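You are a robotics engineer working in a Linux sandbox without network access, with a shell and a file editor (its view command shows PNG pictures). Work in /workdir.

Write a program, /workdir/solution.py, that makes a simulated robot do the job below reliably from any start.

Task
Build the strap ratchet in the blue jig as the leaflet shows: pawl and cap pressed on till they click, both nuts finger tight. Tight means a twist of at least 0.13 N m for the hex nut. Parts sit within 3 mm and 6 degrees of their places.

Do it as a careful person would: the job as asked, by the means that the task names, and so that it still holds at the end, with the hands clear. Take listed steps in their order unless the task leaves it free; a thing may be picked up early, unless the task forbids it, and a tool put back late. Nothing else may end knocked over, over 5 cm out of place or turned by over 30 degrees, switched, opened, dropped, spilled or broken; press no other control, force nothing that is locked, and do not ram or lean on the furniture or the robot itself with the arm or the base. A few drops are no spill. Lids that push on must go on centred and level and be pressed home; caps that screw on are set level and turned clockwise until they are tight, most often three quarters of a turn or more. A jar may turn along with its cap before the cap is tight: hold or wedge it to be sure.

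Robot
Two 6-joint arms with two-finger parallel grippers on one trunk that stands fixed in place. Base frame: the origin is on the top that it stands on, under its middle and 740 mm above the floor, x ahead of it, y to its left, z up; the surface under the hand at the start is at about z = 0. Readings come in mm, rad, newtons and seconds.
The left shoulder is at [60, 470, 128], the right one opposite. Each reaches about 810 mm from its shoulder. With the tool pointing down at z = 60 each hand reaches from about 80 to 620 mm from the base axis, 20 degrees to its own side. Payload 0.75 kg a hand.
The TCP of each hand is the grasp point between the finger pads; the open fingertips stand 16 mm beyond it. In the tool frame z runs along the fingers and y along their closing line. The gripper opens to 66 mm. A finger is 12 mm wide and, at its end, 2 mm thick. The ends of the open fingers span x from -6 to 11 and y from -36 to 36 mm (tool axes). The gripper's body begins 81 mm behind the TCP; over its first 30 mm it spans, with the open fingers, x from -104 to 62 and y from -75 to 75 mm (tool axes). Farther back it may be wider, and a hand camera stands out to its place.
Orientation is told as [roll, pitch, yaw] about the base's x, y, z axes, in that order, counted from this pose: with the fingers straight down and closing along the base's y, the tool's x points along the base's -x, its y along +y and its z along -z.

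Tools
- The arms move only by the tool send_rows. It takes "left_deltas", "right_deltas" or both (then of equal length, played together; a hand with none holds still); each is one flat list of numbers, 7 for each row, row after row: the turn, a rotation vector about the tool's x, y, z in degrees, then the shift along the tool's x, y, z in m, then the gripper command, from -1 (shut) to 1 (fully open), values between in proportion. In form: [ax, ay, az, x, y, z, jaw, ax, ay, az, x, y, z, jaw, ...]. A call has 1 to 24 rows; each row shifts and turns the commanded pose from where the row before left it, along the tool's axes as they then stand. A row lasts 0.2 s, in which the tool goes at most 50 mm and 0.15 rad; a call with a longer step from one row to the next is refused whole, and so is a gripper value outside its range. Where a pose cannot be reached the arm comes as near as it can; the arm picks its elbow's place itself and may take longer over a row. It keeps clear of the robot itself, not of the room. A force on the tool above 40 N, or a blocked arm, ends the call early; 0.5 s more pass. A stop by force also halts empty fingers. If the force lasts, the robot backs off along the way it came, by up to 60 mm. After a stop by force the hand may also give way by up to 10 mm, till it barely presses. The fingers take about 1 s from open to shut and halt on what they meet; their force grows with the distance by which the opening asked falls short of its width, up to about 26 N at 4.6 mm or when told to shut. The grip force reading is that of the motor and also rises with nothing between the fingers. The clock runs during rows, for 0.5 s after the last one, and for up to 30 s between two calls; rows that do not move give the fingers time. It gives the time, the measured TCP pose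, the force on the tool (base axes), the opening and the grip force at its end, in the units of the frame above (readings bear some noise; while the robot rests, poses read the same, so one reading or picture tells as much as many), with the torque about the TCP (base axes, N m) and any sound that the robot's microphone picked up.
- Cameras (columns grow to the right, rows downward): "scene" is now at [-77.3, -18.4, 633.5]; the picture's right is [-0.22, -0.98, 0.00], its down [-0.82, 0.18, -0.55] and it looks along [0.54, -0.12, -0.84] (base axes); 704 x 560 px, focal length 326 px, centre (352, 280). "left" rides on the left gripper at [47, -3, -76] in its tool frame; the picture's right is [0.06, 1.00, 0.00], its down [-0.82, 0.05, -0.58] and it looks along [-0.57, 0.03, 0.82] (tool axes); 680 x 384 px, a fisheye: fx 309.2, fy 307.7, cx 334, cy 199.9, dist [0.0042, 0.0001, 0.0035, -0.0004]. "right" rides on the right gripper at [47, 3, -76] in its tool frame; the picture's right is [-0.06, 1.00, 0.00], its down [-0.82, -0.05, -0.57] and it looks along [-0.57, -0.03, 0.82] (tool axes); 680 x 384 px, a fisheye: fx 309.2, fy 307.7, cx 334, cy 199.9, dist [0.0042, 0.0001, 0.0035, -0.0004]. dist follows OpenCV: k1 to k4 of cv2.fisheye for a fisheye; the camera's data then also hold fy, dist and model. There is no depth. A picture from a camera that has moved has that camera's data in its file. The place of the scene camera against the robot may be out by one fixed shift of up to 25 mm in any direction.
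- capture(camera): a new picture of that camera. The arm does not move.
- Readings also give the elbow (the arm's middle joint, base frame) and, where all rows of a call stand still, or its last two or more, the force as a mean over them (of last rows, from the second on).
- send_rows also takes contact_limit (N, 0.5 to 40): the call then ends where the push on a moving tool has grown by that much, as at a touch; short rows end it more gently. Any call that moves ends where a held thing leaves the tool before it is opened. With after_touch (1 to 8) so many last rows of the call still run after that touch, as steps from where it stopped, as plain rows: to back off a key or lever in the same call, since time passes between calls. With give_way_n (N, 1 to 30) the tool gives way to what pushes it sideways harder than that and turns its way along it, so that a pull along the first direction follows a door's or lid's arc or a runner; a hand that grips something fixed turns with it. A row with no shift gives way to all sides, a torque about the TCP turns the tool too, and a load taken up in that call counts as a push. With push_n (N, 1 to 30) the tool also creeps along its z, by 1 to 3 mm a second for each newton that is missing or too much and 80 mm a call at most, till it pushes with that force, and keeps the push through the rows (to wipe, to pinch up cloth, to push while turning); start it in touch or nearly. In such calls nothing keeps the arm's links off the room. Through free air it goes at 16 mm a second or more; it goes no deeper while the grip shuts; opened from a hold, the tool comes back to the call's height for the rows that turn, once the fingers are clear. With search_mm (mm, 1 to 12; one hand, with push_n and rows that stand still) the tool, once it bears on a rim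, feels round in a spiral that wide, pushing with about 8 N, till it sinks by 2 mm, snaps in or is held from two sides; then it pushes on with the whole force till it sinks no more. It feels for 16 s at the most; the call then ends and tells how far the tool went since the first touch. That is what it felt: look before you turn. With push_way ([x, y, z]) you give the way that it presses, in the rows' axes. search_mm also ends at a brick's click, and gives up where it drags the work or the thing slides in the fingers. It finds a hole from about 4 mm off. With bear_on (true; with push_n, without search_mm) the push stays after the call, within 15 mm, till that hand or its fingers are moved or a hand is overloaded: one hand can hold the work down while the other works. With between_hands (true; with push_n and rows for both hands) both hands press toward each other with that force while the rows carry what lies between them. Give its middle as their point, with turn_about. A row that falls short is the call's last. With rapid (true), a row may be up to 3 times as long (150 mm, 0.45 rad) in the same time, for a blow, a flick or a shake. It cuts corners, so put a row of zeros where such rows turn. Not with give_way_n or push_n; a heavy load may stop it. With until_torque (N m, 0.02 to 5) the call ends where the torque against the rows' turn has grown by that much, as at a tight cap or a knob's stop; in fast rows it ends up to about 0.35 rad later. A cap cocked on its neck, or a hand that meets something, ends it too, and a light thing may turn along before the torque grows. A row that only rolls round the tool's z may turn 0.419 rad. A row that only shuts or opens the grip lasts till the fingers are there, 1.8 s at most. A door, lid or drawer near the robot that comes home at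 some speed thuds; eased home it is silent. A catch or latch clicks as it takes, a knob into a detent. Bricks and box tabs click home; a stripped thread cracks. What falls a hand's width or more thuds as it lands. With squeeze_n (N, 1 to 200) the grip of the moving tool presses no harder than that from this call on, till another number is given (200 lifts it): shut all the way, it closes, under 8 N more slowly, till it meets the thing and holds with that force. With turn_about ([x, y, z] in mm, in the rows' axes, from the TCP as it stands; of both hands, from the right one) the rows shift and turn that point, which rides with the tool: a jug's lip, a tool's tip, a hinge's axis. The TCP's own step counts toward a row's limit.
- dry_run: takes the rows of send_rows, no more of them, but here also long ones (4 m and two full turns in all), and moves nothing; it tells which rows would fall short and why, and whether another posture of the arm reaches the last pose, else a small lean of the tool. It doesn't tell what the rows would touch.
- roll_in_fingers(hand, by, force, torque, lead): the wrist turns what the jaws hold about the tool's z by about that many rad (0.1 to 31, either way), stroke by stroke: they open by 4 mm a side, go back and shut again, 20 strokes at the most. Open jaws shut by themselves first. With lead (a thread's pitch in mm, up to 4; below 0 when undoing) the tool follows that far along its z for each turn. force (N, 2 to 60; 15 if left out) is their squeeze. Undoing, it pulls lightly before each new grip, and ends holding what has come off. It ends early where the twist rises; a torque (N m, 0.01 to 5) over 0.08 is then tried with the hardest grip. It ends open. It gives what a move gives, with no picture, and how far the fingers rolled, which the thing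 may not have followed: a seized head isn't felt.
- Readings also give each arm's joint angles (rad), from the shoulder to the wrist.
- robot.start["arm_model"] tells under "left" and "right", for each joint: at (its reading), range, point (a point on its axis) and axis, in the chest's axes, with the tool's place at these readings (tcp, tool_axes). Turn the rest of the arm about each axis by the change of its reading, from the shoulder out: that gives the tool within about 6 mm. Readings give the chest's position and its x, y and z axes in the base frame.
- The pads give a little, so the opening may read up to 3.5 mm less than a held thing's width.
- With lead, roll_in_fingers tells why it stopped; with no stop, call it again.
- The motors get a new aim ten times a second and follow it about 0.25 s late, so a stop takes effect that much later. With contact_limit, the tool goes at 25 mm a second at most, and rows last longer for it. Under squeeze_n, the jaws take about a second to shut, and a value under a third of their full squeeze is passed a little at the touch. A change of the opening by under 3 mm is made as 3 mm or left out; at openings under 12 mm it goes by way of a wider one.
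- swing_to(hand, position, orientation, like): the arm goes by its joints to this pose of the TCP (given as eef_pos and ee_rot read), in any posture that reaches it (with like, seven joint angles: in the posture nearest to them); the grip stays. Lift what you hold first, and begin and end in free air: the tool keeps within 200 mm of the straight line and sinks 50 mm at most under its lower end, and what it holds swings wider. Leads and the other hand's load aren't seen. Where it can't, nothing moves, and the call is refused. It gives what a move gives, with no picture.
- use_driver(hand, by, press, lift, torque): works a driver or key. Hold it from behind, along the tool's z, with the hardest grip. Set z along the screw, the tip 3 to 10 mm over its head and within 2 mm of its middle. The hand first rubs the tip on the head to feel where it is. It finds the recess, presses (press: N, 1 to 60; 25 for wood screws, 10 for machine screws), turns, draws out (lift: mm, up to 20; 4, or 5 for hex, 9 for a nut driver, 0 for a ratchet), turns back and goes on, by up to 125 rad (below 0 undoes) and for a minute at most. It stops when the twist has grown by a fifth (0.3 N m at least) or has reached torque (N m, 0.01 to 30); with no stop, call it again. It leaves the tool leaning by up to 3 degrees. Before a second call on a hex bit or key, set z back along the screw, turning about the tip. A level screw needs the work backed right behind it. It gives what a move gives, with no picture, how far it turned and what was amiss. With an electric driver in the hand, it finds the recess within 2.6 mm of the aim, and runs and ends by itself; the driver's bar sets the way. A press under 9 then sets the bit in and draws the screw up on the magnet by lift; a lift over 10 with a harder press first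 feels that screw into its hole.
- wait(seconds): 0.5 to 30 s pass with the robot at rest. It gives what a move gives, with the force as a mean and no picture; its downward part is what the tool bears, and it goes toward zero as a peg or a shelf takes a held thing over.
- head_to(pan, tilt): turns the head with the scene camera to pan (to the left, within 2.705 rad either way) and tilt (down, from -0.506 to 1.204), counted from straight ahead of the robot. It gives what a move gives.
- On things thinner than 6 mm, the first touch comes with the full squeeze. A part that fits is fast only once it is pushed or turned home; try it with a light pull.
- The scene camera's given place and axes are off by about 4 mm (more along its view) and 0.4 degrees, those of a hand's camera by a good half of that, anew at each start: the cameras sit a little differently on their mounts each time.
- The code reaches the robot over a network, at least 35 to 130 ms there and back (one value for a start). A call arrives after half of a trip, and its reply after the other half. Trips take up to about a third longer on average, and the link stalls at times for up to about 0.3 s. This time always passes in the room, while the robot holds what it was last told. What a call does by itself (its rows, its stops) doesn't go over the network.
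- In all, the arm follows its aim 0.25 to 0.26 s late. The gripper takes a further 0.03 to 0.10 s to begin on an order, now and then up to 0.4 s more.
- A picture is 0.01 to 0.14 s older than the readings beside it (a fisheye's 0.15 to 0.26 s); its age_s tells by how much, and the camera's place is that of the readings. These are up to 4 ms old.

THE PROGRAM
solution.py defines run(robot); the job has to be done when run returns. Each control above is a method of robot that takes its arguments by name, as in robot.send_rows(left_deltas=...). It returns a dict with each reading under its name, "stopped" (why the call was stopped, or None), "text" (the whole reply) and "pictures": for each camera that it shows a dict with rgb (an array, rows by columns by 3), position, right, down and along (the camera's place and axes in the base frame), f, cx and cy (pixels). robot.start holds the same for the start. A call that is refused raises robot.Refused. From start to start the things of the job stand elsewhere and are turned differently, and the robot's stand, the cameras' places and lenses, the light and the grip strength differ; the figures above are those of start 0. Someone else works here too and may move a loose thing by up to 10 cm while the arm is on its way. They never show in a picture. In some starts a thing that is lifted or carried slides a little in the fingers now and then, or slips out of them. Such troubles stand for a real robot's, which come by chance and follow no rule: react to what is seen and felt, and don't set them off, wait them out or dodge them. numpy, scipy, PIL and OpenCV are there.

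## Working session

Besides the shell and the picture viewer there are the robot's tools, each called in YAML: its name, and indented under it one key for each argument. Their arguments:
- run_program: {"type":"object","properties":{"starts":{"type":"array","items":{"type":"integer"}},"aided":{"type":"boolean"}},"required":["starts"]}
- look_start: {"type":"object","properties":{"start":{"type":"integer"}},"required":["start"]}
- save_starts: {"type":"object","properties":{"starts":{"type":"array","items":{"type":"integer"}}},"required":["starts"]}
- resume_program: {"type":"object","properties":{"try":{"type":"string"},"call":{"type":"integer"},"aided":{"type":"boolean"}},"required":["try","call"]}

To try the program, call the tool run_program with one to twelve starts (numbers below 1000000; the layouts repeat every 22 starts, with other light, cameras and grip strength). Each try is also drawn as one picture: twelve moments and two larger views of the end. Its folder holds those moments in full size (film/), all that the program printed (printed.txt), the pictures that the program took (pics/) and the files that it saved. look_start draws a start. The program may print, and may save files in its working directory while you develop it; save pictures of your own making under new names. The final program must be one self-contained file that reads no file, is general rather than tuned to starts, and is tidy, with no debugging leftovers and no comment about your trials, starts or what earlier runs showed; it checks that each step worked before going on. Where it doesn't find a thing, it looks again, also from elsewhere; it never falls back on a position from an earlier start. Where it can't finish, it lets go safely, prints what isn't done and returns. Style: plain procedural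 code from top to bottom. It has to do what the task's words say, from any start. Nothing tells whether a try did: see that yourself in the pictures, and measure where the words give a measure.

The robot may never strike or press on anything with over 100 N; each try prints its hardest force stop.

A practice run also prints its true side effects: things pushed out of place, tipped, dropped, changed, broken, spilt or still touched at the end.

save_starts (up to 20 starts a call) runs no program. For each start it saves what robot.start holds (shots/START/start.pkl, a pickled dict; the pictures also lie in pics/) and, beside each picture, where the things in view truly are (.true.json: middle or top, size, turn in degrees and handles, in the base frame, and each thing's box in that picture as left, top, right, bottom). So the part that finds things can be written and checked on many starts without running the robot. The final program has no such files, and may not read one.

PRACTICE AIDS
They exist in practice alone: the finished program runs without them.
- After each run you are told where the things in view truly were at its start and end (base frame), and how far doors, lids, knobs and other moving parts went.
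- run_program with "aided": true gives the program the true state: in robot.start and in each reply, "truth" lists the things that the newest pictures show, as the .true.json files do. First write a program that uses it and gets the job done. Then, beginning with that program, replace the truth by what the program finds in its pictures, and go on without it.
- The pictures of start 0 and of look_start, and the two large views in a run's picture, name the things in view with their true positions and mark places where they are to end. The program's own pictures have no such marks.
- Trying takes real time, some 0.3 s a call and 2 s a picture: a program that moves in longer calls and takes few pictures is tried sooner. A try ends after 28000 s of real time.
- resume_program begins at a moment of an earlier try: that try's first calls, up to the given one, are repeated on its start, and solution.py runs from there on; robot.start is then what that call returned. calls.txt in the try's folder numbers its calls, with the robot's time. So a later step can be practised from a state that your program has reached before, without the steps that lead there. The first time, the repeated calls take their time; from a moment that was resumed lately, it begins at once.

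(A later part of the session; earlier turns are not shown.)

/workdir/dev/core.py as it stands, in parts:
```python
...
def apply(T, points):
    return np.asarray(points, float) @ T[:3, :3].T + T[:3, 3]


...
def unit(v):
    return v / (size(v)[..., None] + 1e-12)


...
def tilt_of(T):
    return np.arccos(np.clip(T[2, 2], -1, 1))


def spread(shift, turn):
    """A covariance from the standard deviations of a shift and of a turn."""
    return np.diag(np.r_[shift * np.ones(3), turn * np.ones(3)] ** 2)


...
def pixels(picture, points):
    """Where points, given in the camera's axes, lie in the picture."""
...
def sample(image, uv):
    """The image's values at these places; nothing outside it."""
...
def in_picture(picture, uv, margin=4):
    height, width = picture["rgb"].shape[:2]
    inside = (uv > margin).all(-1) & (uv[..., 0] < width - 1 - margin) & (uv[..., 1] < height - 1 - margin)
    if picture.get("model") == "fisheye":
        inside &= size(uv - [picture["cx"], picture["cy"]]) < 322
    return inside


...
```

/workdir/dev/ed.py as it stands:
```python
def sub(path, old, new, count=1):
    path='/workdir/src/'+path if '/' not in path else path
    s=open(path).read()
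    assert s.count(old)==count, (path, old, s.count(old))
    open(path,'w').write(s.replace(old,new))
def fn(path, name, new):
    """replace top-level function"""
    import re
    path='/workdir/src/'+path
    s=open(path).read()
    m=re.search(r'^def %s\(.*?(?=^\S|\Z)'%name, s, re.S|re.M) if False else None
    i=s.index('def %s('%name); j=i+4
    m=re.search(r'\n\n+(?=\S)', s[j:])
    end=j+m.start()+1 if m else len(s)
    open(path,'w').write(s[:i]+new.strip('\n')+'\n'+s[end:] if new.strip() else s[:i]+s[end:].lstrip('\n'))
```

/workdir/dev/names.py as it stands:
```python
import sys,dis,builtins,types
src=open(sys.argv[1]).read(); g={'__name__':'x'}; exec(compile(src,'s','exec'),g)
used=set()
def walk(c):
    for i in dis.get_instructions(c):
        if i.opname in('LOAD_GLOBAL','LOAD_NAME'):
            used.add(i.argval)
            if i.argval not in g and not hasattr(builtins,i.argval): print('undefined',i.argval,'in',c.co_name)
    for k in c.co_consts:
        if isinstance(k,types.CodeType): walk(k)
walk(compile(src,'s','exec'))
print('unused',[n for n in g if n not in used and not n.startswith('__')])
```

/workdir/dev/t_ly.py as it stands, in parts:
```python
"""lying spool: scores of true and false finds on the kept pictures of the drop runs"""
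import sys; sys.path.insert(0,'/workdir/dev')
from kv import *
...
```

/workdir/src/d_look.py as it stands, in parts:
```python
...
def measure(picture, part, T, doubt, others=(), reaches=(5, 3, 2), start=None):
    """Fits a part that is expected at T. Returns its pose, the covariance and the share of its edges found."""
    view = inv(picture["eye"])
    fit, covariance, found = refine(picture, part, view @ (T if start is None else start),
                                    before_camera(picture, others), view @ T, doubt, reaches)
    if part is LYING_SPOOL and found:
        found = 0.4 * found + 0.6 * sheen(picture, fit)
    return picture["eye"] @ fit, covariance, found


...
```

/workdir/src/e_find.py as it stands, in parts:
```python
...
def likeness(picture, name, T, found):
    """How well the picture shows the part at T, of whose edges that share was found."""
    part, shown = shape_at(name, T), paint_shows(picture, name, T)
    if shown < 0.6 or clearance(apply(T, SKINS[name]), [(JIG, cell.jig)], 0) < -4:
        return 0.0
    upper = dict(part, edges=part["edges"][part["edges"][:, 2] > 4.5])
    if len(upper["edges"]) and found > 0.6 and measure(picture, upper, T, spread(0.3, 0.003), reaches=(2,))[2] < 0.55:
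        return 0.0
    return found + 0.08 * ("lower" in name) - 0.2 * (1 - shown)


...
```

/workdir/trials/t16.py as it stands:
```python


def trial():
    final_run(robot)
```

View /tmp/m.png

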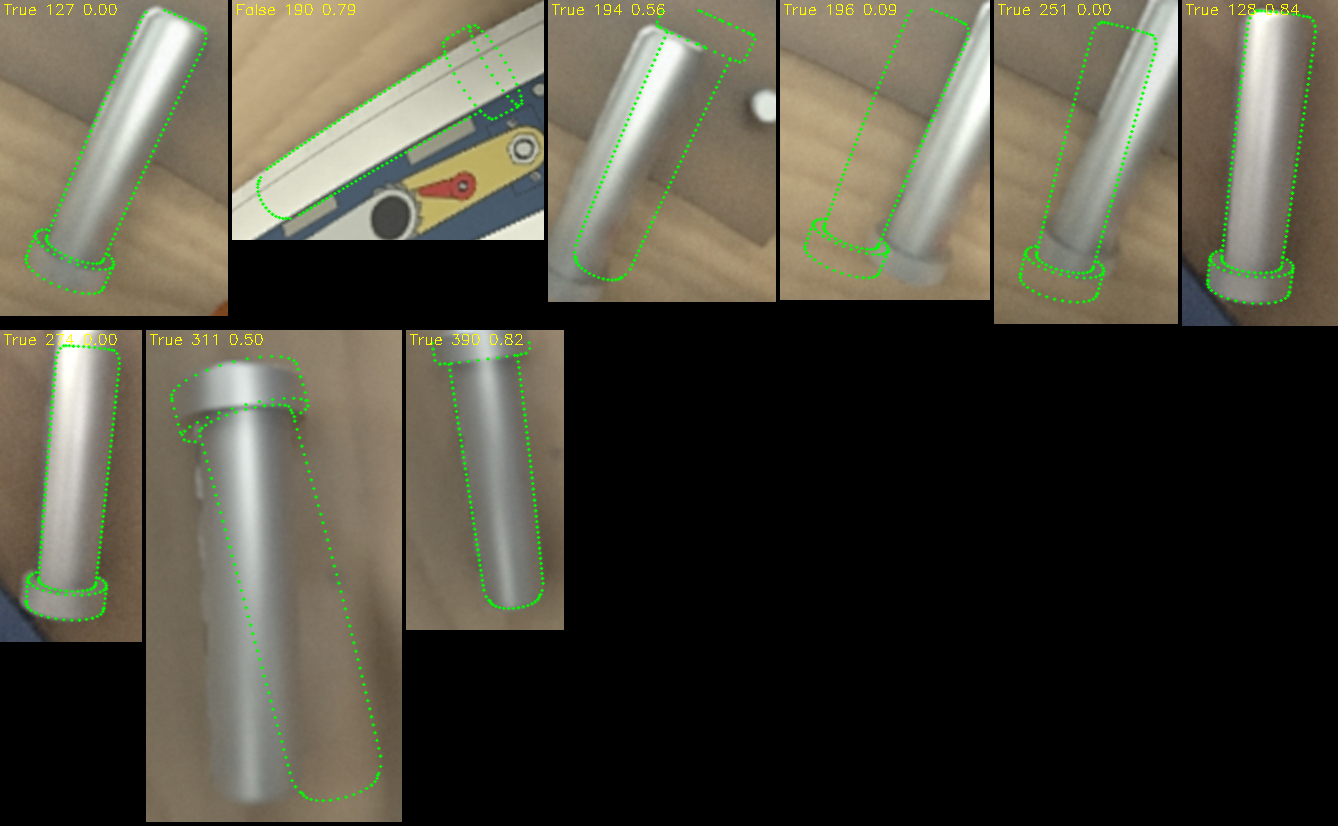

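```bash
cd /workdir && cat > /tmp/e.py <<'E'
import sys; sys.path.insert(0,'/workdir/dev')
from ed import *
sub('e_find.py','''    upper = dict(part, edges=part["edges"][part["edges"][:, 2] > 4.5])
    if len(upper["edges"]) and found > 0.6 and measure(picture, upper, T, spread(0.3, 0.003), reaches=(2,))[2] < 0.55:
        return 0.0
''','''    upper = dict(part, edges=part["edges"][part["edges"][:, 2] > 4.5])
    if len(upper["edges"]) and found > 0.6 and tilt_of(T) < 1:
        if measure(picture, upper, T, spread(0.3, 0.003), reaches=(2,))[2] < 0.55:
            return 0.0
''')
E
python3 /tmp/e.py; ./mk.sh /workdir/trials/t16.py && time python3 dev/t_ly.py
```

```text
043_start2 true 0.80(10,-172) 0.82(10,-171) 0.71(28,7) 0.80(11,-172) | false 0.64 0.82 0.22 0.42 0.78 0.23 0.00
043_start18 true 0.84(6,-132) 0.86(6,-132) 0.00(14,-130) | false 0.34 0.63 0.06 0.15 0.86 0.64 0.59 0.46 0.25 0.14
043_start21 true 0.90(7,84) 0.89(7,85) 0.91(7,84) 0.90(7,85) | false 0.51 0.33 0.23 0.33 0.36 0.67 0.21 0.30
043_start21 true 0.76(9,84) 0.87(9,84) 0.82(9,84) 0.87(10,85) | false 0.44 0.56 0.23 0.28 0.66 0.41 0.23
043_start13 true 0.95(8,117) 0.90(4,118) 0.89(4,118) 0.88(5,117) | false
043_start14 true 0.88(10,112) 0.89(7,113) | false
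real	0m27.483s
user	0m27.386s
sys	0m0.264s
```

View /tmp/m.png

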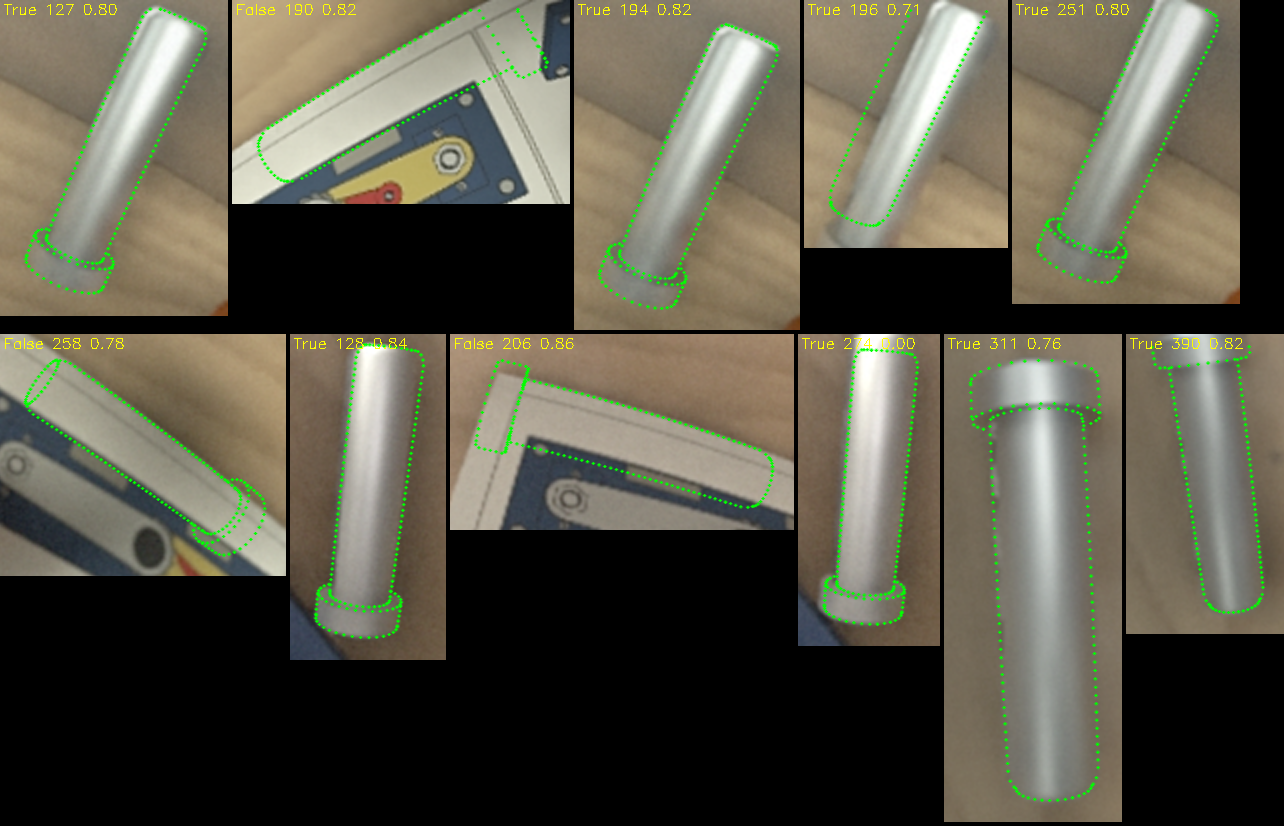

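```bash
cd /workdir && cat > /tmp/e.py <<'E'
import sys; sys.path.insert(0,'/workdir/dev')
from ed import *
fn('d_look.py','sheen','''
def sheen(picture, T):
    """The share of the spool's shaft, at T before the camera, that has a pale ridge. When it lies, its sides mirror
    the table and have weak edges."""
    axis, across = apply(T, np.arange(16, 95, 4)[:, None] * Z), unit(np.cross(T[:3, 3], T[:3, 2]))
    uv = pixels(picture, axis[:, None] + np.array([-17, -8.5, 8.5, 17, -4, 0, 4])[:, None] * across)
    blue, shown = sample(picture["rgb"][..., 2].astype(np.float32), uv), in_picture(picture, uv).all(1)
    paler = blue[:, 4:].max(1)[:, None] > [1.25, 1.08, 1.08, 1.25] * blue[:, :4]
    return paler.mean(1) ** 2 @ shown / max(shown.sum(), 1)
''')
E
python3 /tmp/e.py; ./mk.sh /workdir/trials/t16.py && time python3 dev/t_ly.py
```

```text
043_start2 true 0.80(10,-172) 0.82(10,-171) 0.71(28,8) 0.80(11,-172) | false 0.39 0.45 0.06 0.28 0.56 0.29 0.00
043_start18 true 0.78(6,-132) 0.82(6,-132) 0.00(14,-130) | false 0.25 0.41 0.08 0.11 0.61 0.40 0.42 0.29 0.27 0.15
043_start21 true 0.90(7,84) 0.89(7,85) 0.91(7,84) 0.90(7,85) | false 0.31 0.23 0.28 0.22 0.22 0.49 0.18 0.33
043_start21 true 0.76(9,84) 0.87(9,84) 0.82(9,84) 0.87(10,85) | false 0.30 0.35 0.22 0.32 0.50 0.26 0.28
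043_start13 true 0.95(8,117) 0.90(4,118) 0.89(4,118) 0.88(5,117) | false
043_start14 true 0.88(10,112) 0.80(7,113) | false
real	0m28.460s
user	0m27.999s
sys	0m0.468s
```

View /tmp/m.png

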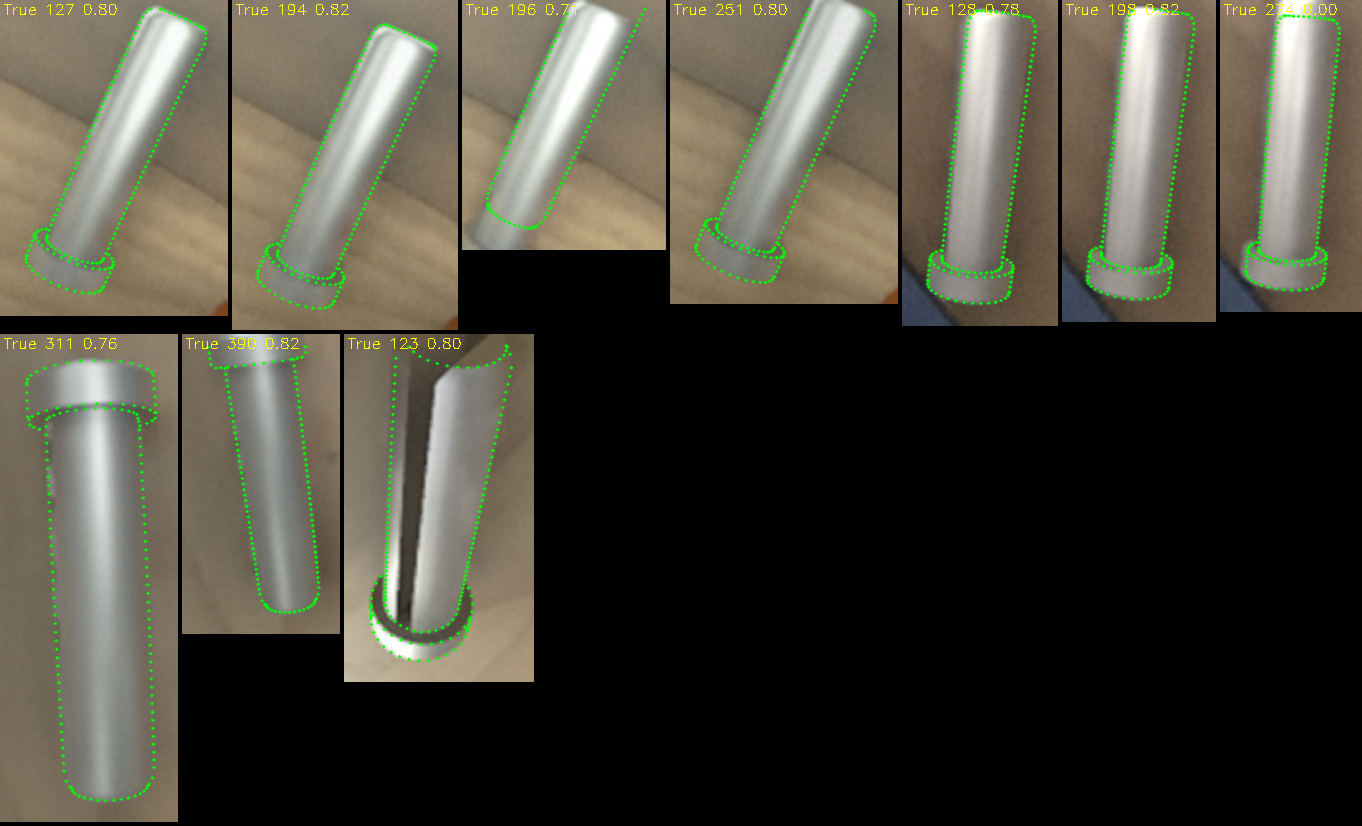

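```bash
cd /workdir && sed -i 's/found = 0.4 \* found + 0.6 \* sheen/found = 0.4 * found + 0.65 * sheen/' src/d_look.py && ./mk.sh /workdir/trials/t16.py && python3 dev/names.py solution.py; cat dev/plan1.py; (time python3 dev/plan1.py 0 1 2 3 4 5 6 7 8 9 10 > /tmp/p1.txt) 2>&1 | grep real & (python3 dev/plan1.py 11 12 13 14 15 16 17 18 19 20 21 > /tmp/p2.txt); wait; cat /tmp/p1.txt /tmp/p2.txt | cut -c1-260
```

```text
unused ['_os', 'restore']
from kv import *
import time as tm, core, pickle
core.say=print; core.passable=lambda a,T: joints(a,T)[2]<2.35; core.aim_anew=lambda a:None
def tpose(t,name,flip=1):
    T=flat(*t["centre"], np.radians(t["yaw"]) + np.pi * ("frame" in name) + np.pi / 6 * (name == "nut"))
    if t['tilt']>5:
        T=flat(*t["centre"], np.radians(t["yaw"]))@pose(turn=flip*np.radians(t['tilt'])*X)
        if name=='pawl': T=T@pose(turn=0.15*Z)
        if name=='nut': T=flat(*t['centre'],np.radians(150))@pose(turn=0.72*Y)@pose(turn=0.2*Z)
    T=T @ pose(-SHAPES[name]['middle'])
    return moved(T,-lowest(name,T)*Z) if T[2,3]<5 or t['tilt']>5 else T
def layout(s):
    st=pickle.load(open(f'/workdir/shots/{s}/start.pkl','rb')); set_up(st)
    lf=truth(s,'leaflet')
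    if lf: cell.furniture.append((LEAFLET,flat(*lf[0]['centre'][:2],0,np.radians(lf[0]['yaw']))))
    cell.jig=jig_in_scene(st['pictures']['scene'])
    cell.stands=[(S,flat(*truth(s,n)[0]['centre'][:2],0,np.radians(truth(s,n)[0]['yaw']))) for S,n in((BOARD,'board'),(REST,'rest'))]
    cell.loose=[SimpleNamespace(name=n,shape=SHAPES[n],pose=tpose(t,n)) for n in LOOKS for t in truth(s,n)]
if __name__=='__main__':
  for s in map(int,sys.argv[1:]):
    layout(s)
    if cell.jig is None: print(s,'nojig'); continue
    out=[];t0=tm.time()
    for name,mate,place,turns,entry in STEPS:
        places=[cell.jig@place@pose(turn=a*Z) for a in turns]; r=''
        for k in range(5):
            try: p,stops,(arm,G,P)=choose(name,places,entry+22)
            except Exception as e: r+='FAIL '+str(e)[:20]; break
            r+=arm.hand[0]+'%d'%round(180-57.3*tilt_of(G))
            if not stops: forget(p); break
            p.pose=P; r+='>'
        out.append(name[:2]+name[6:7]+':'+r); cell.built.append((SHAPES[name],place)); cell.assembly=joined([(JIG,np.eye(4))]+cell.built)
    print(s,' '.join(out),'%.0fs'%(tm.time()-t0),flush=True)
real	1m32.204s
0 sp:r0 loh:l0>r0 wh:r0 lof:l20 gr:r90>r57>r0 sl:r10 upf:l10 wh:r0 uph:r30 ca:r0 pa:r0 nu:r0 nu:r0 16s
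1 sp:l0 loh:l20 wh:r20 lof:l0 gr:r10 sl:l30 upf:l0 wh:r30 uph:l20 ca:r30 pa:l10 nu:r0 nu:l0 1s
2 sp:r30 loh:l30 wh:r20 lof:l0 gr:r20 sl:l0 upf:l0 wh:r30 uph:l0 ca:r30 pa:r20>l0 nu:r0 nu:r0>l0 4s
3 sp:l0 loh:l20 wh:r0>l0 lof:l0 gr:r20 sl:l30 upf:l0 wh:r30 uph:l30>l10 ca:l10 pa:l0 nu:r0 nu:l0 7s
4 sp:r20 loh:l0>r0 wh:r10 lof:l20 gr:r0 sl:r30 upf:l10 wh:r20 uph:l0>r10 ca:r20 pa:r20 nu:r0 nu:r0>l0 5s
5 sp:l0 loh:l20 wh:r0>l0 lof:l0 gr:r20 sl:l0 upf:l0 wh:r30 uph:l0 ca:l30 pa:l20 nu:l0 nu:r30>l0 8s
6 sp:l20 loh:l0>r0 wh:r10 lof:l20 gr:r10 sl:l0 upf:l10 wh:r20 uph:l0>r10 ca:r20 pa:l10 nu:r0 nu:r10>l0 5s
7 sp:r30 loh:l20 wh:l30 lof:l0 gr:r20 sl:r0>l0 upf:l0 wh:r30 uph:l20 ca:l0 pa:l10 nu:r0 nu:r10>l0 6s
8 sp:r0 loh:l0>r0 wh:r0 lof:l30 gr:r49>r0 sl:r20 upf:l30 wh:r0 uph:l0>r0 ca:r0 pa:r10 nu:r0 nu:r30>r0 11s
9 sp:r10 loh:l0>r0 wh:r10 lof:l10 gr:r20 sl:r30 upf:l0 wh:r10 uph:l20 ca:r20 pa:l10 nu:r0 nu:l0 3s
10 sp:r0 loh:l0>r0 wh:r0 lof:l20 gr:r90>r57>r0 sl:r30 upf:l10 wh:r0 uph:l0>r0 ca:r20 pa:r20 nu:r0 nu:r0>l0 21s
11 sp:r30 loh:l0>r0 wh:r10 lof:l20 gr:r20 sl:r30 upf:l10 wh:r20 uph:l0>r10 ca:r20 pa:r20 nu:r0 nu:r0>l0 5s
12 sp:l10 loh:l30 wh:r20 lof:l0 gr:r0 sl:l30 upf:l0 wh:r20 uph:l10 ca:l20 pa:r20 nu:r0 nu:r10>l0 2s
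13 sp:l0 loh:l30 wh:r20 lof:l0 gr:r0 sl:FAIL min() iterable argum upf:l0 wh:r20 uph:l10 ca:r30 pa:l10 nu:r0 nu:l20>l0 3s
14 sp:l0 loh:l20 wh:l30 lof:l0 gr:r20 sl:l0 upf:l0 wh:r30 uph:l0 ca:r30 pa:l10 nu:r0 nu:l0 3s
15 sp:r10 loh:l0>r10 wh:r0 lof:l10 gr:r0 sl:r30 upf:l10 wh:r0 uph:l0>r0 ca:r0 pa:r49>r20 nu:r0 nu:r0>l0 10s
16 sp:r10 loh:l0>r0 wh:r0 lof:l20 gr:r0 sl:r30 upf:l10 wh:r0 uph:r30 ca:r0 pa:r10 nu:r0 nu:l0 4s
17 sp:r20 loh:l0>r0 wh:r10 lof:l20 gr:r30 sl:l0 upf:l10 wh:r20 uph:l0>r10 ca:r20 pa:r0>l0 nu:r0 nu:l30>l0 7s
18 sp:r0 loh:l0>r0 wh:r0 lof:l30 gr:r0 sl:r20 upf:l20 wh:r0 uph:l0>r0 ca:r0 pa:r10 nu:r0 nu:r10>l0 7s
19 sp:r30 loh:l20 wh:l20 lof:l0 gr:r20 sl:l0 upf:l0 wh:r30 uph:l20 ca:l0 pa:l20 nu:r0 nu:l0 4s
20 sp:r20 loh:l0>r0 wh:r20 lof:l10 gr:r20 sl:l10 upf:l0 wh:r20 uph:l10 ca:l20 pa:r20>l0 nu:r0 nu:r20>l0 5s
21 sp:l20 loh:l20 wh:r0>l0 lof:l0 gr:r30 sl:l10 upf:l0 wh:r30 uph:l10 ca:r30 pa:r0>l0 nu:r0 nu:r30>l0 6s
```

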